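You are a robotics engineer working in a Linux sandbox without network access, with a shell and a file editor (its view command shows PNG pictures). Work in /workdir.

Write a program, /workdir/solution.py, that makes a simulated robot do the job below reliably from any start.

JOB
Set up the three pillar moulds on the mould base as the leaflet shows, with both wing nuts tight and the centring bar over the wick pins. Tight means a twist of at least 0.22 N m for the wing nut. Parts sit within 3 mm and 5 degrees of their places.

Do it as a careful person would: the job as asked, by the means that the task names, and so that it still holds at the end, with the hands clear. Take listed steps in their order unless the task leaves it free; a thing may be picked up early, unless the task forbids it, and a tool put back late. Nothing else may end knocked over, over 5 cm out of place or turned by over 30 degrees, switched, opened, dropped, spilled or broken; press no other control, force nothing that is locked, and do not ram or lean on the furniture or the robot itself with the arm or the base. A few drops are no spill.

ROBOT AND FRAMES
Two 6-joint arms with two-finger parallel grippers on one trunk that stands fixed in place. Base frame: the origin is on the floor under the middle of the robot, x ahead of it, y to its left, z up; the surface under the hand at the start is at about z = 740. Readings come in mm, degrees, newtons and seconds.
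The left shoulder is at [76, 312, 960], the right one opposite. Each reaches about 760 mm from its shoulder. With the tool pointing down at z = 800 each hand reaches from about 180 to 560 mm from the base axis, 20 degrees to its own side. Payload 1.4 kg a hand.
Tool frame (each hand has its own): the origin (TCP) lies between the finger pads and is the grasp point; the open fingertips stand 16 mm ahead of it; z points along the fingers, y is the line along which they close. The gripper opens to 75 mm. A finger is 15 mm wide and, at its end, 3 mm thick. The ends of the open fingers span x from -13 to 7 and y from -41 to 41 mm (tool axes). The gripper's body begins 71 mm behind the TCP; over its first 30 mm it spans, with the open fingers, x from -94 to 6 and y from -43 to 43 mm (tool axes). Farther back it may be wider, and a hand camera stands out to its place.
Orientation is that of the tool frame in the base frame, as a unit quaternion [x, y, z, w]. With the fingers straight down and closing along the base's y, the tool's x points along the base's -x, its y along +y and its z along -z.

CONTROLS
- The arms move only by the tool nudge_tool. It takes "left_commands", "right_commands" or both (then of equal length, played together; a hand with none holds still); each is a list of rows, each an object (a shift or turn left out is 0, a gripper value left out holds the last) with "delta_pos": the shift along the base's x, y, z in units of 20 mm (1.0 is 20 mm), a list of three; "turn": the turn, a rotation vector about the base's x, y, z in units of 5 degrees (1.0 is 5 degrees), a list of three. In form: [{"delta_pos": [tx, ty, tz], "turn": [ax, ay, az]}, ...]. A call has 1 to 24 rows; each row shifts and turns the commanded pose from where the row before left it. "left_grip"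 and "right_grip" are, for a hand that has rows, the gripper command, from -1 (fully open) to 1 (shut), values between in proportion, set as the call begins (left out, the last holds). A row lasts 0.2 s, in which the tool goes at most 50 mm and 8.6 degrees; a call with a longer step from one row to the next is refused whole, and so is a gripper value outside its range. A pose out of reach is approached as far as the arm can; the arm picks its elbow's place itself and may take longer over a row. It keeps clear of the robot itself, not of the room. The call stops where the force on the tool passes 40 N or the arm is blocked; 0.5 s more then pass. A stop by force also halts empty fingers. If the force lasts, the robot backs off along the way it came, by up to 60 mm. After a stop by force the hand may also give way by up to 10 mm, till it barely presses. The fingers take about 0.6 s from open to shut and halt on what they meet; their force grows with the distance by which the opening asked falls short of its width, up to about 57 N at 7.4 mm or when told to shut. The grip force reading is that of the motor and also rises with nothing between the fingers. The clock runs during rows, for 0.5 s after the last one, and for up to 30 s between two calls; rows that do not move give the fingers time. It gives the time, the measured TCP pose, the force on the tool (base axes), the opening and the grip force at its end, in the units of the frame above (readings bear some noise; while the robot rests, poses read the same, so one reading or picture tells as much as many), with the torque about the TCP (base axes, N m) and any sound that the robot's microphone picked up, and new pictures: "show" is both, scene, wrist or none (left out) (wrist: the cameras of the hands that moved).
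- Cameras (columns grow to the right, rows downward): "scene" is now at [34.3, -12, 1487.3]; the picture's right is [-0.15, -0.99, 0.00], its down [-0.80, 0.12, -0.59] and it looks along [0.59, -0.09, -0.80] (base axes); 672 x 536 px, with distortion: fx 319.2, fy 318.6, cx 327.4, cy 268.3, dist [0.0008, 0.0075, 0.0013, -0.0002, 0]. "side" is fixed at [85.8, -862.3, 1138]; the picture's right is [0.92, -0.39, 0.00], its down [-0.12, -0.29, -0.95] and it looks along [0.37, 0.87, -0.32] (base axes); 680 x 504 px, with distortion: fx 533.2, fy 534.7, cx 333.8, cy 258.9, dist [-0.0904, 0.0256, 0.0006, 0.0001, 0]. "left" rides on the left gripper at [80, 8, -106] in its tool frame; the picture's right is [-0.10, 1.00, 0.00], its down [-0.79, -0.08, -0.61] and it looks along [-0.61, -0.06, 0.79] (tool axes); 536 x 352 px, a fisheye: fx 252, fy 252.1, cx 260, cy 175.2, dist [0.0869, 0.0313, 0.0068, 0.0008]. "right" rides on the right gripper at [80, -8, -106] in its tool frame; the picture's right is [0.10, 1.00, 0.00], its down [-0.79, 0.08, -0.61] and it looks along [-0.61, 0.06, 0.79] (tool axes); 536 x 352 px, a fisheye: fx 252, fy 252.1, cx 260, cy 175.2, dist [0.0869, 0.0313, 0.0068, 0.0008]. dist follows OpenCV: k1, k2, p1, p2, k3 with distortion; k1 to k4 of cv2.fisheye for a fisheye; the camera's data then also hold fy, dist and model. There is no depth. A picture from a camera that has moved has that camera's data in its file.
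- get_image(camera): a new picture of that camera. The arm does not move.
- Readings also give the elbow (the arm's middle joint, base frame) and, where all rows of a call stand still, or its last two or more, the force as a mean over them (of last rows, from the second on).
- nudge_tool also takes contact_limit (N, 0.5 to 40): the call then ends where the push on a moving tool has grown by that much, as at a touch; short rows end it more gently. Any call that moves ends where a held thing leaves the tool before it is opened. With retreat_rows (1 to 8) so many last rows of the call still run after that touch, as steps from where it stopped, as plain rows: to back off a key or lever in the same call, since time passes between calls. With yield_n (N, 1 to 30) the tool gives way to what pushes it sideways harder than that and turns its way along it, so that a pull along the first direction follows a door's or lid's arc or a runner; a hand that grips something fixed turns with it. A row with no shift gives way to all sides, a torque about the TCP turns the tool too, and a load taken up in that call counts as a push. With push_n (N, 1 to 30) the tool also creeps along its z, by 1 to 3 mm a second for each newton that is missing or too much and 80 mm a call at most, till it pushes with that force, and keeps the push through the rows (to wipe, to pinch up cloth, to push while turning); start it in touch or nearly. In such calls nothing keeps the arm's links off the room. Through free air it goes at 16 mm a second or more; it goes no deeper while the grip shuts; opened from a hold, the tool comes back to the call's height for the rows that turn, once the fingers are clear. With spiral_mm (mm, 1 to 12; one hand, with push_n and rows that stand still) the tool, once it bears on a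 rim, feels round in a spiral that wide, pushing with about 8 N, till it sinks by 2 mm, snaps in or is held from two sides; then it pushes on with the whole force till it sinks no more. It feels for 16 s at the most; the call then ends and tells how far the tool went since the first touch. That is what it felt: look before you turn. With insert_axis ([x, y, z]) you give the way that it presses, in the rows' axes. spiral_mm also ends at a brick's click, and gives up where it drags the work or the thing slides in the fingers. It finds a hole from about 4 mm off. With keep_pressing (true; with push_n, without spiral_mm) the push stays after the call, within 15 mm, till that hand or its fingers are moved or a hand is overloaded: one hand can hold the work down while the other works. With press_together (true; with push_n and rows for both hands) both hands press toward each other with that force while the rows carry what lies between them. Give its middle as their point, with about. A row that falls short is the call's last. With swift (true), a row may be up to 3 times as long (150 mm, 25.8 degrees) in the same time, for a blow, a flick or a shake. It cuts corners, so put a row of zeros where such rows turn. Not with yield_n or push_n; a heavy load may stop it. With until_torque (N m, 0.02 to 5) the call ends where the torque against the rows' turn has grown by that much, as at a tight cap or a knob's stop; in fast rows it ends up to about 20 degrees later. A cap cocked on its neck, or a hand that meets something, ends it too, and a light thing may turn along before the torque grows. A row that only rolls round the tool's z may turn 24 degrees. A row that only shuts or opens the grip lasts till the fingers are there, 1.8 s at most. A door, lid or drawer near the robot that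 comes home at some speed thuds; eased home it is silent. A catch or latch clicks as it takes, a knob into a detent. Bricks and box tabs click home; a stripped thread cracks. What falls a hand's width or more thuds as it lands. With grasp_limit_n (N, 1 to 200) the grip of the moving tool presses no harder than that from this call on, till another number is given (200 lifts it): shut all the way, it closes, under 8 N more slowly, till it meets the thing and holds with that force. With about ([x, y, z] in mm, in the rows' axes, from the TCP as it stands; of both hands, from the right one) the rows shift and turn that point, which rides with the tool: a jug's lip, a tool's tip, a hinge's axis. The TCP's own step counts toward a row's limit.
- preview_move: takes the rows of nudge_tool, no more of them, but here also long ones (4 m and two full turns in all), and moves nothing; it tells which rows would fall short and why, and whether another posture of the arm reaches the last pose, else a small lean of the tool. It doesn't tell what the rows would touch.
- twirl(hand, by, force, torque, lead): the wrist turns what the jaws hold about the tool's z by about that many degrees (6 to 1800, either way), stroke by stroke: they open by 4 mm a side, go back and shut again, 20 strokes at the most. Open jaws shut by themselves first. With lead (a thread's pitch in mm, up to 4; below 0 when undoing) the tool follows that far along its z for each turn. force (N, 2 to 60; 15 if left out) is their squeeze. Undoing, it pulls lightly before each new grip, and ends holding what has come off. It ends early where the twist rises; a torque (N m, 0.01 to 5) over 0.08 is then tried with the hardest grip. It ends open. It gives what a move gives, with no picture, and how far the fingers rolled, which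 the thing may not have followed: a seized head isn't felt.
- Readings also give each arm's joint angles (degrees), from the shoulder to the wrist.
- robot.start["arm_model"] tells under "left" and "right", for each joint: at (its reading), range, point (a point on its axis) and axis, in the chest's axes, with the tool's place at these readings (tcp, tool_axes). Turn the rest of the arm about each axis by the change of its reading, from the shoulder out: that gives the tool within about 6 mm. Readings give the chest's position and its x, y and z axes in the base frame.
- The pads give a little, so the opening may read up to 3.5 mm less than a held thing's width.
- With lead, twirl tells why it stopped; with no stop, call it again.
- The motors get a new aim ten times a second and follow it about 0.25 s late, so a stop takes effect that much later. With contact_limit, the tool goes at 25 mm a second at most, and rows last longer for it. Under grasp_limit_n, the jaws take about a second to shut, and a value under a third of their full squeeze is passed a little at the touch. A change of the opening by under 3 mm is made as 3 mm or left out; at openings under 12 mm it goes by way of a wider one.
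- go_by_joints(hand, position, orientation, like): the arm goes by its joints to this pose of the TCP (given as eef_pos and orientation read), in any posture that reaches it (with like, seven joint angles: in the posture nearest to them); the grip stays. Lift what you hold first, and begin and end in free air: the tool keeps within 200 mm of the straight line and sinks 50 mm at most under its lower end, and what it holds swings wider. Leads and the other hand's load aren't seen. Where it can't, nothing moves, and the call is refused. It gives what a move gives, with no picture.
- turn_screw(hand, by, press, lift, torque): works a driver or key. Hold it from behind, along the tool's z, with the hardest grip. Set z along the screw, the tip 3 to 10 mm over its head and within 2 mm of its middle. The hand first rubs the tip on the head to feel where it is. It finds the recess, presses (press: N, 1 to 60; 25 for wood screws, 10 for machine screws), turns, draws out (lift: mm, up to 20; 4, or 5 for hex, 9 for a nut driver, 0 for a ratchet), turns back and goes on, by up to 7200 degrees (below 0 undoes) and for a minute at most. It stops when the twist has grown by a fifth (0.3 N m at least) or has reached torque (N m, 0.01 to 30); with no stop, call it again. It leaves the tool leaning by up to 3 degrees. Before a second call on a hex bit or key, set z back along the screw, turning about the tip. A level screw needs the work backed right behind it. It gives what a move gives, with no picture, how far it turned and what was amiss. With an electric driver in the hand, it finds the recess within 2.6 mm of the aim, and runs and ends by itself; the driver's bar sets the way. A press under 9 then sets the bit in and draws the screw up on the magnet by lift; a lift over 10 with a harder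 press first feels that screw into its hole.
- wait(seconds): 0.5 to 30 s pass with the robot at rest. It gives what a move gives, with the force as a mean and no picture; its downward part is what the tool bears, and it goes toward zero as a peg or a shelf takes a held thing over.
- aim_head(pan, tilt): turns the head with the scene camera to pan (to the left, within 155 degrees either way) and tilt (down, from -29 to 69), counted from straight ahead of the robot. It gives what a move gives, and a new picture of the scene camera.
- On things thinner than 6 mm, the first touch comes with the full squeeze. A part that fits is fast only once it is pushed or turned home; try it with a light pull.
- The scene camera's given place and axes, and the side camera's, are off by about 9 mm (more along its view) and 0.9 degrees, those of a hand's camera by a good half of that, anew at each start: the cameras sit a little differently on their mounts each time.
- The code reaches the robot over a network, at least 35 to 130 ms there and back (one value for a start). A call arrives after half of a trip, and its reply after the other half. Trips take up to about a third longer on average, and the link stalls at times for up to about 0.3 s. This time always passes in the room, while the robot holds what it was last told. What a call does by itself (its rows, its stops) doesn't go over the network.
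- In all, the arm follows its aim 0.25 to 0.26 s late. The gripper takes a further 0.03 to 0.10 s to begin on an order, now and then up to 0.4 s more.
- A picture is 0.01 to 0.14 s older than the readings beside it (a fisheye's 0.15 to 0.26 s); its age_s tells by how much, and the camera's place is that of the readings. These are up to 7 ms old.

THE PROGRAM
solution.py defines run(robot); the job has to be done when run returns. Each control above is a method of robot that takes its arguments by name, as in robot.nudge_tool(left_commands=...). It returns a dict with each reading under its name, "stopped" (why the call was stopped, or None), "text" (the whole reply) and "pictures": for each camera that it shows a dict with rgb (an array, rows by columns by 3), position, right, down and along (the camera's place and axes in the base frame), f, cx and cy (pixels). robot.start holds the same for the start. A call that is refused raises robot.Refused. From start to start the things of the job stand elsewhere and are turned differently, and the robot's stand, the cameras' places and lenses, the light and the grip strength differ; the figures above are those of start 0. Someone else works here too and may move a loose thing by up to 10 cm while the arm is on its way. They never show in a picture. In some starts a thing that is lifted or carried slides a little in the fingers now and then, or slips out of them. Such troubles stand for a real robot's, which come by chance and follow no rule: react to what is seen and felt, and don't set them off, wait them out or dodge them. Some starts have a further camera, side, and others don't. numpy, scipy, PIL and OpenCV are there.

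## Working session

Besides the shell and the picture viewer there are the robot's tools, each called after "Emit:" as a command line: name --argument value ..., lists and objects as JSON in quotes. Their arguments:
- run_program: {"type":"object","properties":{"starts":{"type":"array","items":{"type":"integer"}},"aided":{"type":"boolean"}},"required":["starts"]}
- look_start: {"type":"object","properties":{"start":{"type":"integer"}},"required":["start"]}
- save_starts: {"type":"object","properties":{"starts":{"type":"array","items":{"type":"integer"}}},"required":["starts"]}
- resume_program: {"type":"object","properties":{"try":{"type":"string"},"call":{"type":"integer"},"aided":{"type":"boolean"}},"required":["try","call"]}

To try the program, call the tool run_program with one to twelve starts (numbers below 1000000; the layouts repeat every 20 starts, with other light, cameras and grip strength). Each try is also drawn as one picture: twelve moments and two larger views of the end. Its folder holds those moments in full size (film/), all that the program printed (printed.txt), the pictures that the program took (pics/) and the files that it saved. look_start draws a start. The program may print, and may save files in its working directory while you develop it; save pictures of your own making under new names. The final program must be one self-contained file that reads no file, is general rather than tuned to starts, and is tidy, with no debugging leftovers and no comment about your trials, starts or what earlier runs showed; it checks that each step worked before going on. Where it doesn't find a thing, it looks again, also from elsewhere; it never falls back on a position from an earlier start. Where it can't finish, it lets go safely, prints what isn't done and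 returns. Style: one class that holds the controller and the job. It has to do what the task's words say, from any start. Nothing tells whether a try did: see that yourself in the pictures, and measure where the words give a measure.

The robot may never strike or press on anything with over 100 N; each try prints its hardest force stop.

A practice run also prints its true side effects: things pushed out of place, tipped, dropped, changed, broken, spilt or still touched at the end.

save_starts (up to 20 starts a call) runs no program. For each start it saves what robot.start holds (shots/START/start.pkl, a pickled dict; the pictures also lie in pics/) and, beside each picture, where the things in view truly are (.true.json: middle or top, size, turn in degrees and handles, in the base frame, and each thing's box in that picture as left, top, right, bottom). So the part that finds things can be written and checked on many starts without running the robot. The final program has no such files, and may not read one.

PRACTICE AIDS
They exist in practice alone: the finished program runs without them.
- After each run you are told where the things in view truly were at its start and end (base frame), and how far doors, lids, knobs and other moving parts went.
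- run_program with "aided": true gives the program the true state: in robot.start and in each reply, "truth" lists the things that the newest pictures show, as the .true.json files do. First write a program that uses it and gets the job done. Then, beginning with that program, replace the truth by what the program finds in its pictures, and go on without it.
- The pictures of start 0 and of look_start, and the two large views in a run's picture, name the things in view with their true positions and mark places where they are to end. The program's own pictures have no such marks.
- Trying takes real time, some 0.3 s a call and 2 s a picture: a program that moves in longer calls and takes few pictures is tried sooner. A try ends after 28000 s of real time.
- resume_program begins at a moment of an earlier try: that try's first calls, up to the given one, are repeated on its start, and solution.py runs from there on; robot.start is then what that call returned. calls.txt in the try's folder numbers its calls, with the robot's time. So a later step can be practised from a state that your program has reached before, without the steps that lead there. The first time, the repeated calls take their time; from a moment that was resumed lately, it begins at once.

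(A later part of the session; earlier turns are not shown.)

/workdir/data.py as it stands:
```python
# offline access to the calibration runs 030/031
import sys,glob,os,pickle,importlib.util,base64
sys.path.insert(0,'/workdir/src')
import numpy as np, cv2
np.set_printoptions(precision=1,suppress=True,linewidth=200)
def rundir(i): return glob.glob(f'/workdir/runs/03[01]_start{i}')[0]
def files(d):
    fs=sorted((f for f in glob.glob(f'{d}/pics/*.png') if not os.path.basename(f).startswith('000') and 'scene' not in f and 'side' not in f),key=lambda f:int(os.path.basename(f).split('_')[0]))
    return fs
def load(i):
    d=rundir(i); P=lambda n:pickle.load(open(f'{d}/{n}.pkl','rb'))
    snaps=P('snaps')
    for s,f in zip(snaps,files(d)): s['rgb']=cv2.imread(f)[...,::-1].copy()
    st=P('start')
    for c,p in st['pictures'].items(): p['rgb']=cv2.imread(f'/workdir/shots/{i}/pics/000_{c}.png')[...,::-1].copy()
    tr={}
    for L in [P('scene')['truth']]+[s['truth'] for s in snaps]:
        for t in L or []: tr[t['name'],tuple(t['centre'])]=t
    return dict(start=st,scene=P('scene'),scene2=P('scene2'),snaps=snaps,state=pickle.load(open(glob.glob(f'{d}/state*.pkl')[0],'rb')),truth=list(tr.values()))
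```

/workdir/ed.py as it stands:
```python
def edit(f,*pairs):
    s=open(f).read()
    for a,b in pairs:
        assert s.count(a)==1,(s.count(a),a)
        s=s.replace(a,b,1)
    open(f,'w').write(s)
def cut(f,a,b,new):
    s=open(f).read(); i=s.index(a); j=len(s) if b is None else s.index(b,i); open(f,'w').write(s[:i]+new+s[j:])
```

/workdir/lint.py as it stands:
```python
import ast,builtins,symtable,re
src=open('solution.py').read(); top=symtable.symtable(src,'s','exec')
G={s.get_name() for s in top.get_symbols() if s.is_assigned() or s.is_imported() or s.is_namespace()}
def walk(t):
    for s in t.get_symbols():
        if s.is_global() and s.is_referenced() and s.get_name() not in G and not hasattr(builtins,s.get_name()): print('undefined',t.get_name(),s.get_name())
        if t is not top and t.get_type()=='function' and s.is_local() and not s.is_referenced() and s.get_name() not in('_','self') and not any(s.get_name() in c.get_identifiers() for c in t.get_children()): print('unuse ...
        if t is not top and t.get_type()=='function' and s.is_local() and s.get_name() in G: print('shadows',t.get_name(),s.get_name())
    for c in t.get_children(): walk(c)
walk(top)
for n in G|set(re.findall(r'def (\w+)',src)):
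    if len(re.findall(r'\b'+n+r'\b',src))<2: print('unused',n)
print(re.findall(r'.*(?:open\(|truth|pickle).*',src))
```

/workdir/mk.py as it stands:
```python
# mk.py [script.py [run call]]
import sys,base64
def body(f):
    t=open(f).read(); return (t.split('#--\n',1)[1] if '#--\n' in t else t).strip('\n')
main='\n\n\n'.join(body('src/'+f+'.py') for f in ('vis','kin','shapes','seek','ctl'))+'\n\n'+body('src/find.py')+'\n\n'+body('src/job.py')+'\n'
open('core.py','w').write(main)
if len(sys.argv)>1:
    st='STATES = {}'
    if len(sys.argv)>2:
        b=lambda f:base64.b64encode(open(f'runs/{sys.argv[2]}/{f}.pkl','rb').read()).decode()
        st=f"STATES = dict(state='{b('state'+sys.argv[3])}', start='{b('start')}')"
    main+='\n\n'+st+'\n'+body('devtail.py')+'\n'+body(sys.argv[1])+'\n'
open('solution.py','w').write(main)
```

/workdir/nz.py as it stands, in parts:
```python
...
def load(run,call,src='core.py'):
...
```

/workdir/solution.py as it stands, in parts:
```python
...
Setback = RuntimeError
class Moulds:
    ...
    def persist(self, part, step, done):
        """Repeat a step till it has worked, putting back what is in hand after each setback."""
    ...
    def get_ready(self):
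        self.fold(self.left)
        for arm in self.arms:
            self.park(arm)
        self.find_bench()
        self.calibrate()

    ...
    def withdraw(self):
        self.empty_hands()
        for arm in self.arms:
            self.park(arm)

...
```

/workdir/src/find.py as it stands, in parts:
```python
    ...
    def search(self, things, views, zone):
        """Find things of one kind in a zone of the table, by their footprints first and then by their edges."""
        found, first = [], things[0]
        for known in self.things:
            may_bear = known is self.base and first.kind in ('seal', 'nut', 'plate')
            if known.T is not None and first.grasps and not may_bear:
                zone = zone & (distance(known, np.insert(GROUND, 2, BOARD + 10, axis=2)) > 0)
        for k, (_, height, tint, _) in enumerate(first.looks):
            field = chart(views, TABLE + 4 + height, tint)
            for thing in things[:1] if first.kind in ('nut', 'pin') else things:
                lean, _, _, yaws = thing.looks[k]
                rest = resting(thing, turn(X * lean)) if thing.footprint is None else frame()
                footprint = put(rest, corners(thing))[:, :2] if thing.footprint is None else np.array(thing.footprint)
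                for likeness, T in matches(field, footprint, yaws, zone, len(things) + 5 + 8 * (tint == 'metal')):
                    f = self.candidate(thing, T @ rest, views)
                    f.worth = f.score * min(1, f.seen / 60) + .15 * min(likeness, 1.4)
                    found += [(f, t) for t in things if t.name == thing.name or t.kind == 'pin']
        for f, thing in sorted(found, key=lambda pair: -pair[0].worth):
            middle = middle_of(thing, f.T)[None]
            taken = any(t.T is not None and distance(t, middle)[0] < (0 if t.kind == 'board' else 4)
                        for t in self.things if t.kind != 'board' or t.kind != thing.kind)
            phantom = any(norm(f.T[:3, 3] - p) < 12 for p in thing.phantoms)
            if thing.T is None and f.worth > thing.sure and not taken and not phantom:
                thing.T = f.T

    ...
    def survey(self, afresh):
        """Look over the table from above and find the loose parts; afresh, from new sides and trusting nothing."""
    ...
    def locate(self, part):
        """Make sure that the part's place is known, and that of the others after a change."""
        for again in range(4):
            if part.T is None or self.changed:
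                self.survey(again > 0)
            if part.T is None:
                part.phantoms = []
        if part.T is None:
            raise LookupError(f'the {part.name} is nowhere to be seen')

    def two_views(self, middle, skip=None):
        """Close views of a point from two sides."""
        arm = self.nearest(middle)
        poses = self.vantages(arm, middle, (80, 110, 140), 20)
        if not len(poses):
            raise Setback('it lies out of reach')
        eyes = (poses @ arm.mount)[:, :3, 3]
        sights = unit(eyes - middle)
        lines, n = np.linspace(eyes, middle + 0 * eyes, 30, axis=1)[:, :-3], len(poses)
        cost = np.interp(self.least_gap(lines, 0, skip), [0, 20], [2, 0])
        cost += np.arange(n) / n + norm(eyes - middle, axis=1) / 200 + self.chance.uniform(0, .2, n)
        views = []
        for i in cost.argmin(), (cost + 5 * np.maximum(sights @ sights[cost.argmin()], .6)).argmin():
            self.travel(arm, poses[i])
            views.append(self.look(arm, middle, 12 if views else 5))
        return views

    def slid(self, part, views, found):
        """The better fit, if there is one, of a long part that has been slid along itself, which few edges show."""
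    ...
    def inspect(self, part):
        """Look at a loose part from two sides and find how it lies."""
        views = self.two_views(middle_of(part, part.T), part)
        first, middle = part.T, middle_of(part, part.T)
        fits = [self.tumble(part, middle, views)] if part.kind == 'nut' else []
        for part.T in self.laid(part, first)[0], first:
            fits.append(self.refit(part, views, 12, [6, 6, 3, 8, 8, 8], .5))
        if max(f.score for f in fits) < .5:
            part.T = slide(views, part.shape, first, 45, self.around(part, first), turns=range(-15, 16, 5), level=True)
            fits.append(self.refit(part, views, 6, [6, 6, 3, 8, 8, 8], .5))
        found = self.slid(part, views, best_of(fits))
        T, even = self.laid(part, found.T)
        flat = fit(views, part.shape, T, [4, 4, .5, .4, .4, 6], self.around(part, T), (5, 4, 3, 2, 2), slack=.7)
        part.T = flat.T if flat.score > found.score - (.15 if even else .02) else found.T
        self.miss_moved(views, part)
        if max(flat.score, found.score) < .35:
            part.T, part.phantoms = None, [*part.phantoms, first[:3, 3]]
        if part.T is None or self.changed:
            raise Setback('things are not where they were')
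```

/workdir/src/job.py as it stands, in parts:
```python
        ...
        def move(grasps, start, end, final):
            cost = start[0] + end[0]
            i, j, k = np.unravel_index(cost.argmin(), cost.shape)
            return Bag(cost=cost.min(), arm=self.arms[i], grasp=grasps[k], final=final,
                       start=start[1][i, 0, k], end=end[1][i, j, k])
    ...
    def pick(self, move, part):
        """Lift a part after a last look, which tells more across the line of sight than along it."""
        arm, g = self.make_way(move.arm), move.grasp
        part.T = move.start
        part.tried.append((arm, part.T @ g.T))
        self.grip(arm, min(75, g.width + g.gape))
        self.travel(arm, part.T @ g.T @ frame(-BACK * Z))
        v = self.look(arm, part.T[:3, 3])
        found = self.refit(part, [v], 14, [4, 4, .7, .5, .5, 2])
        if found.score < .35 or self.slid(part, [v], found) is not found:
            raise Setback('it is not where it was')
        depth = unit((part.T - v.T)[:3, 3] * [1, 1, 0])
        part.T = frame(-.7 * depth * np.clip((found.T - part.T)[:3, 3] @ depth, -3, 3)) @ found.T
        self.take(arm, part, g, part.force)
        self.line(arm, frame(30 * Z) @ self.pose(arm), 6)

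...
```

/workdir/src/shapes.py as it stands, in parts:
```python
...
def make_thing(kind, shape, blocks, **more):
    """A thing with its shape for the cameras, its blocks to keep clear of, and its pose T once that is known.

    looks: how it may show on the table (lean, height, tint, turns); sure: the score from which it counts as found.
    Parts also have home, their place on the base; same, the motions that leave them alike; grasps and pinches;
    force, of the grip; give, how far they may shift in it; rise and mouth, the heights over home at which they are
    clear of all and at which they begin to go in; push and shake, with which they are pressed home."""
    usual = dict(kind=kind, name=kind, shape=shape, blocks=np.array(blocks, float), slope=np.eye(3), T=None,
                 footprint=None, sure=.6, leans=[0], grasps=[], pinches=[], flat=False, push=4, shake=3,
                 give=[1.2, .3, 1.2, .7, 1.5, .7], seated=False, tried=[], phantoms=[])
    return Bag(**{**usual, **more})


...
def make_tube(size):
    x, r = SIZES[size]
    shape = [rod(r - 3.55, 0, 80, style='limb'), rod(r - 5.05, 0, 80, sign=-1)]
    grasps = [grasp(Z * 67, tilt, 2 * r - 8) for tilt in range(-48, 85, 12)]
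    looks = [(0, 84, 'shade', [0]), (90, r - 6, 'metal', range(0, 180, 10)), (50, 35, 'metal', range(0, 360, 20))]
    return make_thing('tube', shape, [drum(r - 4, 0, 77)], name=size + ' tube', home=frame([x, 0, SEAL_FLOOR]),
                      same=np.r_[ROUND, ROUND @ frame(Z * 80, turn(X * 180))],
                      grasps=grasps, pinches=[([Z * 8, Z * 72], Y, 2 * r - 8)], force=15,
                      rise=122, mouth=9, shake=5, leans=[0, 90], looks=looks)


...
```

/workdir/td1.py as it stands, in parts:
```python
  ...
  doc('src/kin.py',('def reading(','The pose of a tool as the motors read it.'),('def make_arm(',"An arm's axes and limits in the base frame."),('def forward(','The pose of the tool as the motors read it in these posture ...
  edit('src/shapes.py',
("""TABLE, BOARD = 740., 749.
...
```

```bash
cd /workdir && cat o1.txt o2.txt | wc -l; pgrep -f sb7; cat > sb8.py <<'E'
import pickle,numpy as np
O=[o for k in(0,1) for o in pickle.load(open(f'tmp/sb7_{k}.pkl','rb'))]
best={}
for o in O:
    if o['d']<22:
        k=(o['run'],o['name'])
        if k not in best or o['worth']>best[k]['worth']: best[k]=o
G=list(best.values()); B=[o for o in O if o['dany']>60 and not o['taken'] and o['worth']>.6]
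f=lambda L,k:np.percentile([o[k] for o in L],[0,5,25,50,75,95,100]).round(2)
for name,L in ('true up',[o for o in G if o['up']>.8]),('true lying',[o for o in G if o['up']<=.8]),('bad up',[o for o in B if o['up']>.8]),('bad lying',[o for o in B if o['up']<=.8]):
    if L: print(name,len(L),*[f'\n   {k} {f(L,k)}' for k in('worth','score','seen','rim','rimseen')])
for o in sorted(B,key=lambda o:-o['worth'])[:14]: print(o['run'],o['name'][:3],o['mid'].round(),*[f'{k} {o[k]:.2f}' for k in('up','worth','score','seen','rim')])
print()
for o in sorted(G,key=lambda o:o['worth'])[:8]: print(o['run'],o['name'][:3],o['mid'].round(),*[f'{k} {o[k]:.2f}' for k in('up','worth','score','seen','rim')])
E
python sb8.py
```

```text
30
true up 56 
   worth [0.71 0.75 0.81 0.83 0.86 0.89 0.9 ] 
   score [0.5  0.54 0.6  0.62 0.65 0.68 0.69] 
   seen [ 561.21  622.    895.08 1058.69 1179.13 1455.72 1642.34] 
   rim [0.6  0.64 0.72 0.74 0.77 0.8  0.83] 
   rimseen [ 314.28  390.83  637.49  744.5   891.64 1161.36 1351.29]
true lying 29 
   worth [0.65 0.69 0.8  0.85 0.88 0.94 0.95] 
   score [0.46 0.53 0.61 0.68 0.71 0.76 0.77] 
   seen [ 393.28  584.8   755.7   807.49  889.29 1039.27 1172.47] 
   rim [0.51 0.61 0.71 0.77 0.82 0.85 0.86] 
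   rimseen [217.32 271.78 399.19 454.26 511.41 591.56 702.27]
bad lying 30 
   worth [0.6  0.6  0.61 0.62 0.64 0.81 0.84] 
   score [0.43 0.44 0.46 0.48 0.49 0.64 0.71] 
   seen [  74.28   76.1   173.73  300.99  785.19 1125.14 1256.47] 
   rim [0.09 0.14 0.28 0.4  0.45 0.49 0.58] 
   rimseen [ 22.23  28.47  78.77 154.86 345.79 639.96 668.91]
044_start19 sma [ 426. -596.  758.] up 0.02 worth 0.84 score 0.71 seen 75.27 rim 0.17
046_start2 med [469. 512. 762.] up 0.02 worth 0.82 score 0.65 seen 77.11 rim 0.14
046_start2 lar [462. 515. 765.] up 0.01 worth 0.79 score 0.63 seen 74.28 rim 0.15
051_start306 sma [ 500. -699.  758.] up 0.04 worth 0.73 score 0.60 seen 96.29 rim 0.19
045_start4 sma [216. 400. 779.] up 0.63 worth 0.72 score 0.56 seen 146.12 rim 0.34
045_start8 med [ 345. -523.  764.] up 0.02 worth 0.67 score 0.53 seen 790.72 rim 0.45
048_start218 med [ 631. -287.  756.] up 0.11 worth 0.65 score 0.49 seen 677.23 rim 0.41
051_start306 lar [276. 445. 761.] up 0.01 worth 0.64 score 0.50 seen 242.94 rim 0.58
048_start218 sma [444. 608. 757.] up 0.01 worth 0.63 score 0.47 seen 172.18 rim 0.09
048_start218 sma [ 627. -288.  755.] up 0.12 worth 0.63 score 0.43 seen 697.07 rim 0.32
051_start306 sma [276. 441. 754.] up 0.01 worth 0.63 score 0.49 seen 204.24 rim 0.48
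045_start14 sma [191. 354. 758.] up 0.04 worth 0.63 score 0.45 seen 291.60 rim 0.44
048_start218 med [ 631. -234.  755.] up 0.05 worth 0.63 score 0.46 seen 749.01 rim 0.33
051_start317 sma [ 435. -367.  766.] up 0.00 worth 0.62 score 0.49 seen 745.19 rim 0.29

046_start105 sma [580. 181. 782.] up 0.62 worth 0.65 score 0.52 seen 755.70 rim 0.58
046_start16 sma [455. 411. 756.] up 0.04 worth 0.67 score 0.46 seen 732.32 rim 0.73
051_start307 lar [369. 196. 788.] up 1.00 worth 0.71 score 0.50 seen 1072.05 rim 0.65
044_start19 lar [276. 439. 782.] up 0.99 worth 0.71 score 0.54 seen 1369.09 rim 0.61
051_start307 med [379. 335. 760.] up 0.01 worth 0.72 score 0.53 seen 897.02 rim 0.65
044_start2 sma [405. 171. 788.] up 1.00 worth 0.74 score 0.53 seen 898.18 rim 0.62
044_start15 sma [580. 337. 752.] up 0.00 worth 0.75 score 0.54 seen 543.82 rim 0.51
053_start412 sma [413. 112. 788.] up 1.00 worth 0.75 score 0.54 seen 1056.47 rim 0.60
```

```bash
cd /workdir && python - <<'E'
from ed import edit
edit('src/find.py',
("zone, len(things) + 5 + 8 * (tint == 'metal')):","zone, len(things) + thing.rivals):"),
("f.score * min(1, f.seen / 60)","f.score * min(1, f.seen / thing.enough)"),
("                self.survey(again > 0)","                self.survey(again > 0 or len(part.phantoms) > 1)"),
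("""            part.T, part.phantoms = None, [*part.phantoms, first[:3, 3]]
""","""            self.disbelieve(part, first)
"""),
("""    def two_views(self""","""    def disbelieve(self, part, T):
        \"\"\"Forget where the part is, and do not take what shows at T for it again.\"\"\"
        part.T, part.phantoms = None, [*part.phantoms, T[:3, 3]]

    def two_views(self"""))
edit('src/shapes.py',
("""    looks: how it may show on the table (lean, height, tint, turns); sure: the score from which it counts as found.
""","""    looks: how it may show on the table (lean, height, tint, turns); rivals: how many other spots may look as like it;
    sure and enough: the score, and the pixels of edge, from which it counts as found.
"""),
("footprint=None, sure=.6, leans=[0], grasps=[], pinches=[], flat=False, push=4, shake=3,\n                 give=[1.2, .3, 1.2, .7, 1.5, .7], seated=False, tried=[], phantoms=[])",
 "footprint=None, rivals=5, sure=.6, enough=60, leans=[0], grasps=[], pinches=[], flat=False, push=4,\n                 shake=3, give=[1.2, .3, 1.2, .7, 1.5, .7], seated=False, tried=[], phantoms=[], missed=False)"),
("leans=[0, 90], looks=looks)","leans=[0, 90], looks=looks, rivals=15, enough=400)"))
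edit('src/job.py',
("""        part.T = move.start
        part.tried.append""","""        seen, part.T = part.T, move.start
        part.tried.append"""),
("""        if found.score < .35 or self.slid(part, [v], found) is not found:
            raise Setback('it is not where it was')
""","""        missed = found.score < .35 or self.slid(part, [v], found) is not found
        if missed and part.missed:
            self.disbelieve(part, seen)
        part.missed = missed and not part.missed
        if missed:
            raise Setback('it is not where it was')
"""))
E
python mk.py && python lint.py | head; awk 'length>120' solution.py; grep -c "it is not where it was" runs/04[4-9]*/printed.txt runs/05*/printed.txt | grep -v ":0"; cat dry.py | head -30; cat all.py
```

```text
shadows spin x
unused local genexpr .0
shadows ring x
shadows rod x
unused local box ys
unused local box zs
shadows box x
unused local genexpr .0
shadows lens x
shadows ray _
runs/045_start16/printed.txt:1
runs/045_start18/printed.txt:2
runs/045_start2/printed.txt:1
runs/046_start17/printed.txt:1
runs/046_start2/printed.txt:1
runs/047_start214/printed.txt:2
runs/047_start215/printed.txt:2
runs/047_start219/printed.txt:2
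runs/048_start218/printed.txt:2
runs/050_start307/printed.txt:1
runs/050_start310/printed.txt:1
runs/051_start307/printed.txt:1
runs/053_start412/printed.txt:11
from data import *
import solution as S, time
from solution import *
class Fake:
    class Refused(Exception): pass
    def __init__(s,D):
        s.start=D['start']; s.now=dict(s.start); s.a={h:make_arm(s.start,h) for h in('left','right')}; s.a['left'].neighbour=np.array([[76,-312],[140,-440]]); s.a['right'].neighbour=np.array([[76,312],[220,300]]); s.T={h:reading(s.start,h) for h in s.a}; s.n=0; s.width=0; s.limit=0
    def nudge_tool(s,**k):
        s.now=dict(s.now,stopped=None,text='',time=s.now['time']+.5); s.n+=1
        for h in s.a:
            rows=k.get(h+'_commands',[]); assert len(rows)<=24; s.now['time']+=.2*len(rows)
            for r in rows:
                d=np.r_[np.array(r.get('delta_pos',[0,0,0]))*20,np.array(r.get('turn',[0,0,0]))*5]
                assert np.linalg.norm(d[:3])<50 and np.linalg.norm(d[3:])<8.6,d
                s.T[h]=moved(s.T[h],d); q=inverse(s.a[h],s.T[h]); s.limit,s.where=min((s.limit,getattr(s,"where",())),(room(s.a[h],q),(s.n,h,q.round().tolist())))
                s.now[h+'_joint angles']=list(np.insert(q,2,0))
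            s.now[h+'_eef_pos']=s.T[h][:3,3]; s.now[h+'_orientation']=Rotation.from_matrix(s.T[h][:3,:3]).as_quat(); s.now[h+'_ft_torque']=[0,0,1]
            if h+'_grip' in k:
                assert -1<=k[h+'_grip']<=1
                o=(1-k[h+'_grip'])*37.5; s.now[h+'_opening']=o if o>0 else s.width
        if 'until_torque' in k: s.now['stopped']='the torque'
        return s.now
    def wait(s,**k): return s.now
    def get_image(s,camera): return dict(s.now,pictures=s.start['pictures'],truth=[])
S._fit=lambda views,shape,T,*a,**k:Bag(T=k.get('prior',T),score=.9,seen=999); S.slide=lambda v,s,T,*a,**k:T
def nut_pose(p,t):
    T=frame(R=turn(Z*t['yaw'])@turn(X*t['tilt'])); return frame(t['centre']-middle_of(p,T))@T
class Dry(Dev):
    def get_ready(m):
        D=m.D; g=lambda n:[t for t in D['truth'] if t['name']==n]
def script(m):
    m.run()
```

```bash
cd /workdir && for r in 045_start18 047_start214 047_start215 047_start219 048_start218 050_start307 050_start310; do echo "$r: $(grep -v '^calls' runs/$r/printed.txt | head -8 | tr '\n' ';' | cut -c1-330)"; done; grep -B7 "SETBACK.*not where it was" runs/048_start218/log.txt runs/045_start16/log.txt runs/046_start2/log.txt| grep "fit#\|SETB" | cut -c1-170 | grep -v board
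```

```text
045_start18: centring bar: it is not where it was;centring bar: it is not where it was;The moulds are set up.;
047_start214: centring bar: it does not sit in its place;centring bar: things are not where they were;centring bar: the fingers did not close on it;centring bar: the fingers did not close on it;centring bar: the fingers did not close on it;centring bar: the fingers did not close on it;centring bar: the fingers did not close on it;centring bar
047_start215: medium tube: it is not where it was;medium tube: things are not where they were;small tube: it is not where it was;The moulds are set up.;
047_start219: small tube: it is not where it was;small tube: it is not where it was;wing nut: it does not go into its place;The moulds are set up.;
048_start218: wing nut: it is not where it was;wing nut: it is not where it was;The moulds are set up.;
050_start307: wing nut: it slipped out of the fingers;wing nut: it is not where it was;wing nut: things are not where they were;centring bar: no grasp is in reach;centring bar: no grasp is in reach;centring bar: no grasp is in reach;centring bar: no grasp is in reach;centring bar: no grasp is in reach;
050_start310: large tube: it is not where it was;large tube: things are not where they were;The moulds are set up.;
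runs/048_start218/log.txt-   fit#1164 wing nut pic[792] score 0.28 seen 107 d [ 4.8  6.8  0.2 -0.  -0.  -0.2]
runs/048_start218/log.txt-   fit#1165 wing nut pic[792] score 0.21 seen 84 d [ 0.5 -1.1 -0.   0.  -0.  -0.3]
runs/048_start218/log.txt:>> SETBACK wing nut it is not where it was call 792
runs/048_start218/log.txt-   fit#1188 wing nut pic[802] score 0.31 seen 82 d [-0.4  0.1 -0.   0.   0.   0.2]
runs/048_start218/log.txt-   fit#1189 wing nut pic[802] score 0.29 seen 82 d [-0.4  0.1 -0.   0.   0.   0.2]
runs/048_start218/log.txt:>> SETBACK wing nut it is not where it was call 802
runs/045_start16/log.txt-   fit#1318 wing nut pic[832] score 0.34 seen 148 d [ 3.   2.1  0.  -0.  -0.   0.3]
runs/045_start16/log.txt-   fit#1319 wing nut pic[832] score 0.33 seen 148 d [3.  2.  0.  0.  0.  0.5]
runs/045_start16/log.txt:>> SETBACK wing nut it is not where it was call 832
runs/046_start2/log.txt-   fit#618 small seal pic[229] score 0.31 seen 145 d [-8.8  1.2 -0.5  0.1  0.1 -0.4]
runs/046_start2/log.txt-   fit#619 small seal pic[229] score 0.29 seen 156 d [ 2.5 -0.  -0.1  0.1 -0.  -0.4]
runs/046_start2/log.txt:>> SETBACK small seal it is not where it was call 229
```

```bash
cd /workdir && python - <<'E'
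from ed import edit
edit('src/shapes.py',("phantoms=[], missed=False)","phantoms=[], misses=0)"))
edit('src/job.py',
("""        missed = found.score < .35 or self.slid(part, [v], found) is not found
        if missed and part.missed:
            self.disbelieve(part, seen)
        part.missed = missed and not part.missed
        if missed:
            raise Setback('it is not where it was')
""","""        if found.score < .35 or self.slid(part, [v], found) is not found:
            part.misses += 1
            if part.misses % 4 == 0:
                self.disbelieve(part, seen)
            raise Setback('it is not where it was')
"""))
E
python mk.py all.py && for n in 3 6 12 14 15; do timeout 280 python dry.py $n 2>&1 | grep "PLAN.*pin\|moulds are\|Not done\|Cannot\|Error" | cut -c1-150; done; sed -n 30,60p dry.py
```

```text
The moulds are set up.
The moulds are set up.
The moulds are set up.
The moulds are set up.
The moulds are set up.
        D=m.D; g=lambda n:[t for t in D['truth'] if t['name']==n]
        for t,s in zip(m.landmarks,D['state']['things']): t.T=s[0]
        off=np.r_[m.base.T[:2,3]-g('mould base')[0]['centre'][:2],0]
        m.slots.sort(reverse=bool(m.base.T[1,0]>0)); m.rack_pins(); m.shelf.T=m.boards[0].T; L=g('mould leaflet')[0]
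        m.furniture[0].T=frame([*L['centre'][:2],740]+off,turn(Z*wrap(L['yaw'],90)))@frame(-96.5*X); m.furniture[1].T=frame(m.boards[1].T[:3,3]+[230,-215,0])
        for p in m.seals+m.tubes+[m.plate,m.bar]:
            t=[t for t in D['truth'] if t['name'].replace('mould ','')==p.name][0]; p.T=frame(off)@truth_pose(t,np.ptp(corners(p)[:,2]))
        for p,t in zip(m.nuts,g('wing nut')): p.T=frame(off)@nut_pose(p,t)
        m.changed=False
        for a in m.arms: m.park(a)
    def take(m,arm,part,g,f): m.robot.r.width=g.width; super().take(arm,part,g,f)
    def tumble(m,part,*a): return Bag(T=part.T,score=.9)
    def laid(m,p,T): return (super().laid(p,T)[0] if p.kind=='nut' and 10<tilt_of(T)<45 else T),True
    def press(m,arm,T,*a): m.hover(arm,T,0)
    def thread(m,arm,T): super().thread(arm,T); return True
    def slip_on(m,arm,T): super().slip_on(arm,T); m.hover(arm,T,0); return True
    def mark(m,l): pass
    def set_down(m,arm,T): p=arm.held.part; super().set_down(arm,T); p.T=T
os.makedirs('tmp/fake',exist_ok=True); os.chdir('tmp/fake')
for i in map(int,sys.argv[1:]):
    LOG.clear(); D=load(i); f=Fake(D); m=Dry(f); m.D=D; t=time.time(); m.run()
    print(i,round(time.time()-t),f.n,round(f.now['time']),round(f.limit),f.where if f.limit<-4 else "",' '.join((lambda w:w[-1][:2]+w[0][0]+':'+l.split('cost ')[0].split()[-1][0]+l.split('cost ')[1].split()[0]+('' if 'True' in l else 'R' if 'rough' in l else '*'))(l[8:].split(' left')[0].split(' right')[0].split()) for l in LOG if l.startswith('>> PLAN')),flush=True)
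    open(f'log{i}.txt','w').write('\n'.join(LOG)); pickle.dump(CALLS,open(f"calls{i}.pkl","wb")); CALLS.clear()
```

```bash
cd /workdir && (OMP_NUM_THREADS=1 timeout 560 python dry.py 0 1 2 3 4 5 6 7 8 9 > o1.txt 2>&1 &); OMP_NUM_THREADS=1 timeout 560 python dry.py 10 11 12 13 14 15 16 17 18 19 > o2.txt 2>&1; sleep 10; cat o1.txt o2.txt | grep -v "moulds are" | cut -c1-230; for i in $(seq 0 19); do echo -n "$i: "; grep "PLAN.*pin" tmp/fake/log$i.txt | awk '{g=$12; printf "%s z%d/t%d(%s) ", substr($6,1,1), 70+10*(g%4), 6+5*int(g/4), $8}'; echo; done
```

```text
0 27 551 870 0  sel:l3.0 sem:l3.0 ses:l7.8 pil:l7.2 pim:l7.8 pis:l9.2 tul:l2.5 tum:l9.0 tus:l11.3* tus:r2.2 plc:r4.7 nuw:r11.6* nuw:r3.5 nuw:r15.1* nuw:r10.9* nuw:r1.4 bac:r3.6
1 25 523 830 0  sel:l3.0 sem:l2.5 ses:l4.1 pil:l6.1 pim:l7.3 pis:l9.6 tul:l2.2 tum:l3.1 tus:r2.8 plc:r4.2 nuw:r13.1* nuw:r7.8* nuw:r1.9 nuw:r7.4* nuw:r1.4 bac:r5.2
2 23 512 808 0  sel:l2.6 sem:l2.6 ses:l6.3 pil:l7.8 pim:l10.8 pis:l8.3 tul:l2.2 tum:l2.5 tus:l3.2 plc:r4.8 nuw:r7.1* nuw:r3.9 nuw:r7.5* nuw:r1.8 bac:r4.1
3 24 572 950 0  sel:r5.1 sem:r2.9 ses:r3.3 pil:l10.1 pim:l22.2 pis:r11.7 tul:l6.8 tum:l15.1* tum:r2.7 tus:r2.8 plc:r4.4 nuw:r9.9* nuw:r4.1 nuw:r13.9* nuw:r9.9* nuw:r1.7 bac:r15.0
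4 28 554 905 0  sel:l3.4 sem:r2.9 ses:l3.5 pil:l9.2 pim:l8.2 pis:l8.2 tul:r3.4 tum:l3.5 tus:l11.3* tus:r2.2 plc:r4.7 nuw:r12.0* nuw:r7.6* nuw:r1.3 nuw:r7.9* nuw:r4.5 bac:r7.4
5 25 503 798 0  sel:l2.4 sem:l2.1 ses:l2.9 pil:l7.4 pim:l6.1 pis:l7.8 tul:l2.8 tum:l2.6 tus:l22.5* tus:l9.2 plc:r4.3 nuw:r7.9* nuw:r3.6 nuw:r1.6 bac:r4.3
6 26 553 881 0  sel:l3.2 sem:l3.9 ses:l5.0 pil:l8.9 pim:l12.8 pis:l12.5 tul:l3.2 tum:l8.6 tus:r4.7 plc:r4.4 nuw:r12.0* nuw:r8.1* nuw:r3.0 nuw:r12.4* nuw:r7.2* nuw:r5.0 bac:r6.7
7 26 540 887 0  sel:l3.4 sem:l2.8 ses:l5.0 pil:l7.3 pim:l7.6 pis:l7.7 tul:l4.8 tum:l8.4 tus:l11.6* tus:r2.4 plc:r5.1 nuw:r12.2* nuw:r2.8 nuw:r13.2* nuw:r1.5 bac:r4.8
8 24 542 887 0  sel:l3.8 sem:r2.8 ses:l4.8 pil:l8.9 pim:r9.8 pis:r7.9 tul:r4.2 tum:r3.2 tus:l6.3 plc:r4.6 nuw:r14.1* nuw:r10.7* nuw:r1.8 nuw:r11.0* nuw:r1.7 bac:r5.2
9 31 606 1011 0  sel:r4.8 sem:r2.1 ses:r2.7 pil:r9.2 pim:r10.4 pis:r13.3 tul:r2.4 tum:l4.6* tum:r2.7 tus:l6.9R tus:r2.2 plc:r5.0 nuw:r20.3* nuw:r9.8* nuw:r3.2 nuw:r15.2* nuw:r10.1* nuw:r1.6 bac:r3.5
10 30 578 960 0  sel:r3.2 sem:l4.0 ses:l4.3 pil:r10.9 pim:l10.2 pis:l8.5 tul:l13.3R tul:r5.3 tum:l12.3 tus:r2.8 plc:r6.7 nuw:r13.6* nuw:r9.7* nuw:r2.1 nuw:r24.3R nuw:r9.8* nuw:r2.6 bac:r5.8
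11 40 610 1002 0  sel:l2.8 sem:r2.6 ses:l8.6R ses:r2.9 pil:l6.7 pim:l8.2 pis:l10.9 tul:l2.1 tum:l11.1* tum:r2.8 tus:l12.3* tus:r2.4 plc:r4.5 nuw:r14.2* nuw:r10.3* nuw:r3.1 nuw:r15.1* nuw:r10.0* nuw:r1.4 bac:r4.1
12 25 567 932 0  sel:l5.4 sem:r3.1 ses:l3.7 pil:l11.3 pim:l11.3 pis:l9.9 tul:r5.7 tum:l13.5* tum:r2.3 tus:r2.5 plc:r6.1 nuw:r13.1* nuw:r7.1* nuw:r1.8 nuw:r10.1* nuw:r4.5 bac:r5.1
13 32 571 899 0  sel:l3.8 sem:l3.7 ses:l3.3 pil:l5.9 pim:l5.9 pis:l6.6 tul:l2.5 tum:l2.8 tus:l12.6* tus:l2.8 plc:r4.8 nuw:r18.2* nuw:r9.1* nuw:r1.6 nuw:r12.3* nuw:r7.3* nuw:r2.6 bac:r4.1
14 25 532 856 0  sel:l4.3 sem:l3.0 ses:l2.9 pil:l11.6 pim:l7.8 pis:l6.5 tul:r3.7 tum:l10.6* tum:l2.8 tus:l2.1 plc:r6.0 nuw:r10.8* nuw:r1.4 nuw:r7.2* nuw:r2.6 bac:r4.3
15 35 578 955 0  sel:l5.2 sem:r2.6 ses:r4.8R ses:r2.5 pil:r10.5 pim:l8.8 pis:l7.5 tul:r2.4 tum:l3.1 tus:l23.2* tus:l9.4 plc:r5.7 nuw:r12.4* nuw:r1.7 nuw:r21.1* nuw:r16.5* nuw:r3.7 bac:r4.1
16 42 586 944 0  sel:l2.6 sem:l2.8 ses:l3.5 pil:l5.8 pim:l5.9 pis:l6.7 tul:l10.0* tul:l2.3 tum:l2.7 tus:l10.4* tus:r2.2 plc:r4.9 nuw:r15.9* nuw:r11.9* nuw:r1.5 nuw:r4.8R nuw:r9.4* nuw:r2.4 bac:r5.4
17 28 546 878 0  sel:l3.5 sem:l9.5 ses:l3.2 pil:l8.7 pim:l7.8 pis:l7.5 tul:l9.5 tum:l3.1 tus:l2.5 plc:r15.2 nuw:r9.7* nuw:r1.8 nuw:r11.5* nuw:r9.8* nuw:l6.5 bac:r5.3
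18 27 525 828 0  sel:l2.6 sem:l3.5 ses:l3.8 pil:l6.0 pim:l7.0 pis:l8.4 tul:l2.3 tum:l9.4 tus:l3.4 plc:r5.0 nuw:r14.2* nuw:r9.6* nuw:r3.7 nuw:r12.0* nuw:r1.6 bac:r4.3
19 35 603 982 0  sel:l3.0 sem:l2.6 ses:l2.8 pil:l6.7 pim:l6.2 pis:l6.0 tul:l2.8 tum:l10.2* tum:l2.2 tus:l12.1* tus:l2.1 plc:r17.0 nuw:r11.3* nuw:r7.1* nuw:r2.0 nuw:r11.8* nuw:r7.1* nuw:l4.1 bac:r5.6
0: l z70/t16(7.2) l z70/t21(7.8) l z70/t31(9.2) 
1: l z70/t6(6.1) l z70/t16(7.3) l z70/t31(9.6) 
2: l z70/t21(7.8) l z100/t26(10.8) l z70/t21(8.3) 
3: l z70/t31(10.1) l z90/t46(22.2) r z70/t51(11.7) 
4: l z80/t26(9.2) l z70/t26(8.2) l z70/t26(8.2) 
5: l z90/t6(7.4) l z70/t6(6.1) l z70/t16(7.8) 
6: l z70/t26(8.9) l z100/t36(12.8) l z70/t46(12.5) 
7: l z70/t16(7.3) l z70/t21(7.6) l z70/t21(7.7) 
8: l z70/t26(8.9) r z70/t31(9.8) r z70/t21(7.9) 
9: r z70/t26(9.2) r z70/t36(10.4) r z70/t51(13.3) 
10: r z70/t41(10.9) l z70/t41(10.2) l z70/t26(8.5) 
11: l z70/t11(6.7) l z70/t26(8.2) l z80/t36(10.9) 
12: l z70/t51(11.3) l z70/t41(11.3) l z70/t36(9.9) 
13: l z70/t6(5.9) l z70/t6(5.9) l z70/t11(6.6) 
14: l z90/t36(11.6) l z70/t21(7.8) l z70/t6(6.5) 
15: r z70/t41(10.5) l z70/t31(8.8) l z70/t16(7.5) 
16: l z70/t6(5.8) l z70/t6(5.9) l z70/t11(6.7) 
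17: l z70/t26(8.7) l z70/t21(7.8) l z70/t16(7.5) 
18: l z70/t6(6.0) l z70/t16(7.0) l z70/t26(8.4) 
19: l z70/t11(6.7) l z70/t6(6.2) l z70/t6(6.0) 
```

```bash
cd /workdir && cat > tubes.py <<'E'
def script(m):
    m.get_ready()
    for part in m.parts[:9]:
        m.persist(part, m.install, lambda: part.seated)
    m.withdraw()
E
python mk.py tubes.py && python -c "import solution" && tail -8 solution.py
```

```text
        print(traceback.format_exc()[-500:])
    open('log.txt', 'w').write('\n'.join(LOG) + '\n'); pickle.dump(FITS, open('fits.pkl', 'wb')); pickle.dump(CALLS, open('calls.pkl', 'wb')); pickle.dump(SNAPS, open('snaps.pkl', 'wb')); pickle.dump(PICS, open('picnums.pkl', 'wb'))
    print('calls', m.robot.n, 'real', round(_time.time() - t0), 'cpu', round(_time.process_time()))
def script(m):
    m.get_ready()
    for part in m.parts[:9]:
        m.persist(part, m.install, lambda: part.seated)
    m.withdraw()
```

Emit:
run_program --starts '[403,412]' --aided true

```text
start 403: the program ran to its end; ended at 1246 s after 774 calls; force stops 0; side effects: none; picture: runs/055_start403/film.png
truly, at the start (base frame, mm): mould base middle [484.0, -177.0, 798.0], turned 148.0 degrees; small seal middle [423.0, 101.0, 755.0], turned -7.0 degrees; wick pin middle [607.0, 179.0, 814.0], turned -86.0 degrees; small mould tube middle [481.0, 79.0, 789.0], turned -6.0 degrees; medium seal middle [478.0, 5.0, 755.0], turned -159.0 degrees; wick pin middle [612.0, 109.0, 814.0], turned -86.0 degrees; medium mould tube middle [553.0, 270.0, 761.0], turned -3.0 degrees; large seal middle [387.0, 195.0, 755.0], turned -50.0 degrees; wick pin middle [616.0, 40.0, 814.0], turned -86.0 degrees; large mould tube middle [571.0, 123.0, 789.0], turned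 7.0 degrees; clamp plate middle [510.0, -471.0, 761.0], turned 0.0 degrees; centring bar middle [516.0, -635.0, 746.0], turned 30.0 degrees; wing nut middle [396.0, -319.0, 746.0], turned -158.0 degrees; wing nut middle [456.0, -396.0, 755.0], turned 33.0 degrees; black bag middle [240.0, 716.0, 949.0], its own corners [[108.0, 520.0, 948.0], [371.0, 520.0, 951.0], [371.0, 920.0, 948.0], [108.0, 920.0, 948.0]], 100% lying open; candle pack middle [-40.0, 610.0, 989.0], turned 1.0 degrees
truly, at the end (base frame, mm): mould base middle [484.0, -177.0, 798.0], turned 148.0 degrees; small seal middle [536.0, -209.0, 766.0], turned -35.0 degrees; wick pin middle [434.0, -147.0, 810.0], turned -94.0 degrees; small mould tube middle [536.0, -209.0, 803.0], turned -4.0 degrees; medium seal middle [484.0, -178.0, 766.0], turned -163.0 degrees; wick pin middle [487.0, -179.0, 808.0], turned -116.0 degrees; medium mould tube middle [485.0, -178.0, 803.0], turned -162.0 degrees; large seal middle [433.0, -146.0, 765.0], turned -49.0 degrees; wick pin middle [538.0, -207.0, 808.0], turned -61.0 degrees; large mould tube middle [433.0, -146.0, 803.0], turned 51.0 degrees; clamp plate middle [510.0, -471.0, 761.0], turned 0.0 degrees; centring bar middle [516.0, -635.0, 746.0], turned 30.0 degrees; wing nut middle [396.0, -319.0, 746.0], turned -158.0 degrees; wing nut middle [456.0, -396.0, 755.0], turned 33.0 degrees; candle pack middle [-40.0, 609.0, 973.0], turned -1.0 degrees; candle pack middle [-40.0, 610.0, 989.0], turned 1.0 degrees
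large tube: it slipped out of the fingers
calls 774 real 1735 cpu 96

start 412: the program ran to its end; ended at 993 s after 609 calls; force stops 0; side effects: none; picture: runs/055_start412/film.png
truly, at the start (base frame, mm): mould base middle [482.0, -173.0, 798.0], turned 16.0 degrees; small seal middle [448.0, 230.0, 752.0], turned 133.0 degrees; wick pin middle [557.0, 169.0, 814.0], turned -93.0 degrees; small mould tube middle [414.0, 108.0, 789.0], turned 171.0 degrees; medium seal middle [331.0, 67.0, 755.0], turned 146.0 degrees; wick pin middle [553.0, 99.0, 814.0], turned -93.0 degrees; medium mould tube middle [665.0, 138.0, 761.0], turned 103.0 degrees; large seal middle [364.0, 193.0, 755.0], turned 38.0 degrees; wick pin middle [548.0, 30.0, 814.0], turned -93.0 degrees; large mould tube middle [474.0, 103.0, 789.0], turned -93.0 degrees; clamp plate middle [460.0, -471.0, 761.0], turned 0.0 degrees; centring bar middle [420.0, -614.0, 746.0], turned -161.0 degrees; wing nut middle [372.0, -347.0, 755.0], turned -79.0 degrees; wing nut middle [604.0, -365.0, 746.0], turned -78.0 degrees; black bag middle [190.0, 716.0, 949.0], its own corners [[58.0, 520.0, 948.0], [321.0, 520.0, 951.0], [321.0, 920.0, 948.0], [58.0, 920.0, 948.0]], 100% lying open; candle pack middle [-90.0, 610.0, 989.0], turned 1.0 degrees
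truly, at the end (base frame, mm): mould base middle [482.0, -173.0, 798.0], turned 16.0 degrees; small seal middle [424.0, -189.0, 766.0], turned 18.0 degrees; wick pin middle [540.0, -157.0, 808.0], turned -102.0 degrees; small mould tube middle [424.0, -189.0, 803.0], turned 159.0 degrees; medium seal middle [481.0, -173.0, 766.0], turned 111.0 degrees; wick pin middle [481.0, -170.0, 808.0], turned -89.0 degrees; medium mould tube middle [482.0, -173.0, 803.0], turned -77.0 degrees; large seal middle [539.0, -157.0, 766.0], turned 87.0 degrees; wick pin middle [424.0, -189.0, 808.0], turned -168.0 degrees; large mould tube middle [539.0, -157.0, 803.0], turned -80.0 degrees; clamp plate middle [460.0, -471.0, 761.0], turned 0.0 degrees; centring bar middle [420.0, -614.0, 746.0], turned -161.0 degrees; wing nut middle [372.0, -347.0, 755.0], turned -79.0 degrees; wing nut middle [604.0, -365.0, 746.0], turned -78.0 degrees; candle pack middle [-90.0, 610.0, 989.0], turned 1.0 degrees; black bag middle [190.0, 716.0, 949.0], its own corners [[58.0, 520.0, 948.0], [321.0, 520.0, 951.0], [321.0, 920.0, 948.0], [58.0, 920.0, 948.0]], 100% lying open
calls 609 real 1343 cpu 85
```

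```bash
cd /workdir; grep -v "fit#" runs/055_start403/log.txt | grep "^>> \(PLAN\|SEAT\|SETB\|PUSH\|SURVEY\|  found.*tube\|INSPECT.*tube\|  is\)\|left the tool" | sed -n '/PLAN large wick/,$p' | cut -c1-190; echo; grep -v "fit#" runs/055_start412/log.txt | grep "^>> \(SETB\|SURVEY\|  found.*tube\|PLAN.*pin\|PUSH F\)" | cut -c1-190
```

```text
>> PLAN large wick pin left cost 9.4 final True grasp 20 [619.6 184.6 750.8] [ 444.8 -143.1  745.9] tilts 30 31 0
>> PUSH True [ 1.9 -1.4 -5.  -0.5 -0.5  0.4] [-0.4, 0.3, -0.8]
>>   is ([432.0, -145.0, 810.0], -98.0, 1)
>> SEAT large wick pin True ([445.0, -143.0, 809.0], -31, 0) ([432.0, -145.0, 810.0], -98.0, 1)
>> PLAN medium wick pin left cost 23.4 final True grasp 29 [623.6 114.6 751.1] [ 496.2 -174.1  745.9] tilts 41 41 0
>> PUSH True [ 1.3 -1.6 -1.7 -0.8  0.1  0.2] [-1.9, 1.2, 0.1]
>>   is ([485.0, -177.0, 808.0], -116.0, 1)
>> SEAT medium wick pin True ([496.0, -174.0, 809.0], -46, 0) ([486.0, -177.0, 808.0], -116.0, 2)
>> PLAN small wick pin right cost 13.4 final True grasp 36 [629.7  44.9 750.7] [ 547.5 -205.2  745.9] tilts 52 51 0
>> PUSH True [ 0.  -0.2 -0.7  0.8  0.6 -0.4] [-0.2, 0.1, -1.0]
>>   is ([537.0, -208.0, 808.0], -61.0, 2)
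>> SEAT small wick pin True ([548.0, -205.0, 809.0], 58, 0) ([538.0, -208.0, 808.0], -61.0, 3)
>> INSPECT large tube ([583.0, 127.0, 789.0], -5, 0) ([570.0, 122.0, 789.0], 7.0, 0)
>> PLAN large tube left cost 5.8 final True grasp 7 [583.3 127.  749.1] [ 444.8 -143.1  763.4] tilts 36 36 0
462 779.1 nudge l n13  [548.1  28.3 936.8] F[-4.9  3.4 -2. ] o22.8 stopped in row 5 (left hand): the held thing left the tool; the commanded pose is now the measured one | stopped in row 5 (
>> SEAT large tube False None ([570.0, 122.0, 789.0], 7.0, 0)
>> SETBACK large tube it slipped out of the fingers call 464
>> SURVEY False ['large tube']
>>   found large tube ([583.0, 119.0, 789.0], 1, 1) ([572.0, 114.0, 789.0], 6.0, 0)
>>   found medium tube ([563.0, 275.0, 761.0], -2, 90) ([553.0, 270.0, 761.0], -3.0, 90)
>>   found small tube ([493.0, 83.0, 788.0], 0, 1) ([481.0, 79.0, 789.0], -6.0, 0)
>> INSPECT large tube ([585.0, 119.0, 789.0], -1, 0) ([572.0, 114.0, 789.0], 6.0, 0)
>> PLAN large tube left cost 8.5 final True grasp 8 [584.7 118.9 748.8] [ 444.8 -143.1  763.4] tilts 48 48 0
>> PUSH False [ 2.2 -0.5  7.  -0.7 -0.8  0.4] [1.4, -1.1, -0.4]
>>   is ([434.0, -146.0, 811.0], 51.0, 4)
>> PUSH False [ 1.3 -1.5  7.4 -1.2  0.3  0.5] [-0.3, 0.1, 0.1]
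>>   is ([433.0, -147.0, 811.0], 51.0, 3)
>> PUSH False [ 1.  -0.7  7.9 -0.7  0.1  0.2] [-0.1, 2.1, -0.5]
>>   is ([435.0, -147.0, 811.0], 51.0, 4)
>> PUSH False [ 3.4 -1.3  7.4 -0.6  0.   0.2] [-0.4, 0.4, -0.3]
>>   is ([433.0, -146.0, 811.0], 51.0, 4)
>> PUSH True [-2.2 -0.   1.3 -0.4  1.  -0.2] [0.0, 0.7, -1.2]
>>   is ([431.0, -144.0, 805.0], 51.0, 3)
>> SEAT large tube True ([445.0, -143.0, 803.0], -16, 0) ([433.0, -146.0, 803.0], 51.0, 0)
>> INSPECT medium tube ([564.0, 275.0, 761.0], -2, 90) ([553.0, 270.0, 761.0], -3.0, 90)
>> PLAN medium tube left cost 15.1 final False grasp 9 [562.7 235.1 760.6] [450.7  25.  749. ] tilts 33 60 0
>> INSPECT medium tube ([455.0, 24.0, 789.0], 1, 1) ([442.0, 21.0, 789.0], -114.0, 0)
>> PLAN medium tube right cost 2.6 final True grasp 6 [454.9  24.2 749.2] [ 496.2 -174.1  763.4] tilts 24 24 0
>> PUSH False [ 4.2  0.4  7.2  0.3 -0.6 -0.3] [0.0, 0.5, 0.6]
>>   is ([488.0, -177.0, 812.0], -162.0, 1)
>> PUSH True [ 2.6 -0.6 -1.3 -0.2 -0.7  0.1] [-0.4, -0.6, -0.2]
>>   is ([485.0, -178.0, 803.0], -162.0, 1)
>> SEAT medium tube True ([496.0, -174.0, 803.0], -1, 0) ([485.0, -178.0, 803.0], -162.0, 1)
>> INSPECT small tube ([493.0, 83.0, 789.0], -2, 0) ([481.0, 79.0, 789.0], -6.0, 0)
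>> PLAN small tube right cost 3.3 final True grasp 7 [492.8  82.7 749.3] [ 547.5 -205.2  763.4] tilts 36 36 0
>> PUSH False [ 4.2  1.2  7.7  0.5 -0.8  0.3] [0.9, -0.2, -0.1]
>>   is ([539.0, -208.0, 812.0], -3.0, 1)
>> PUSH True [ 0.4 -0.1 -1.2 -0.1 -0.2 -0.1] [1.3, -0.5, 0.4]
>>   is ([535.0, -209.0, 803.0], -4.0, 0)
>> SEAT small tube True ([548.0, -205.0, 803.0], 43, 0) ([536.0, -209.0, 803.0], -4.0, 0)

>> SURVEY False ['large seal', 'medium seal', 'small seal', 'large tube', 'medium tube', 'small tube', 'clamp plate', 'wing nut', 'wing nut', 'centring bar']
>>   found large tube ([471.0, 106.0, 788.0], 1, 1) ([474.0, 103.0, 789.0], -93.0, 0)
>>   found medium tube ([662.0, 144.0, 760.0], 103, 90) ([665.0, 138.0, 761.0], 103.0, 90)
>>   found small tube ([411.0, 111.0, 788.0], 0, 1) ([414.0, 108.0, 789.0], 171.0, 0)
>> PLAN large wick pin left cost 11.5 final True grasp 32 [555.5 174.1 750.9] [ 538.3 -153.8  745.4] tilts 45 46 0
>> PLAN medium wick pin left cost 10.3 final True grasp 28 [551.7 103.9 751.2] [ 480.7 -170.6  745.4] tilts 40 41 0
>> PLAN small wick pin left cost 9.9 final True grasp 24 [547.4  34.2 751. ] [ 423.1 -187.4  745.4] tilts 37 36 0
```

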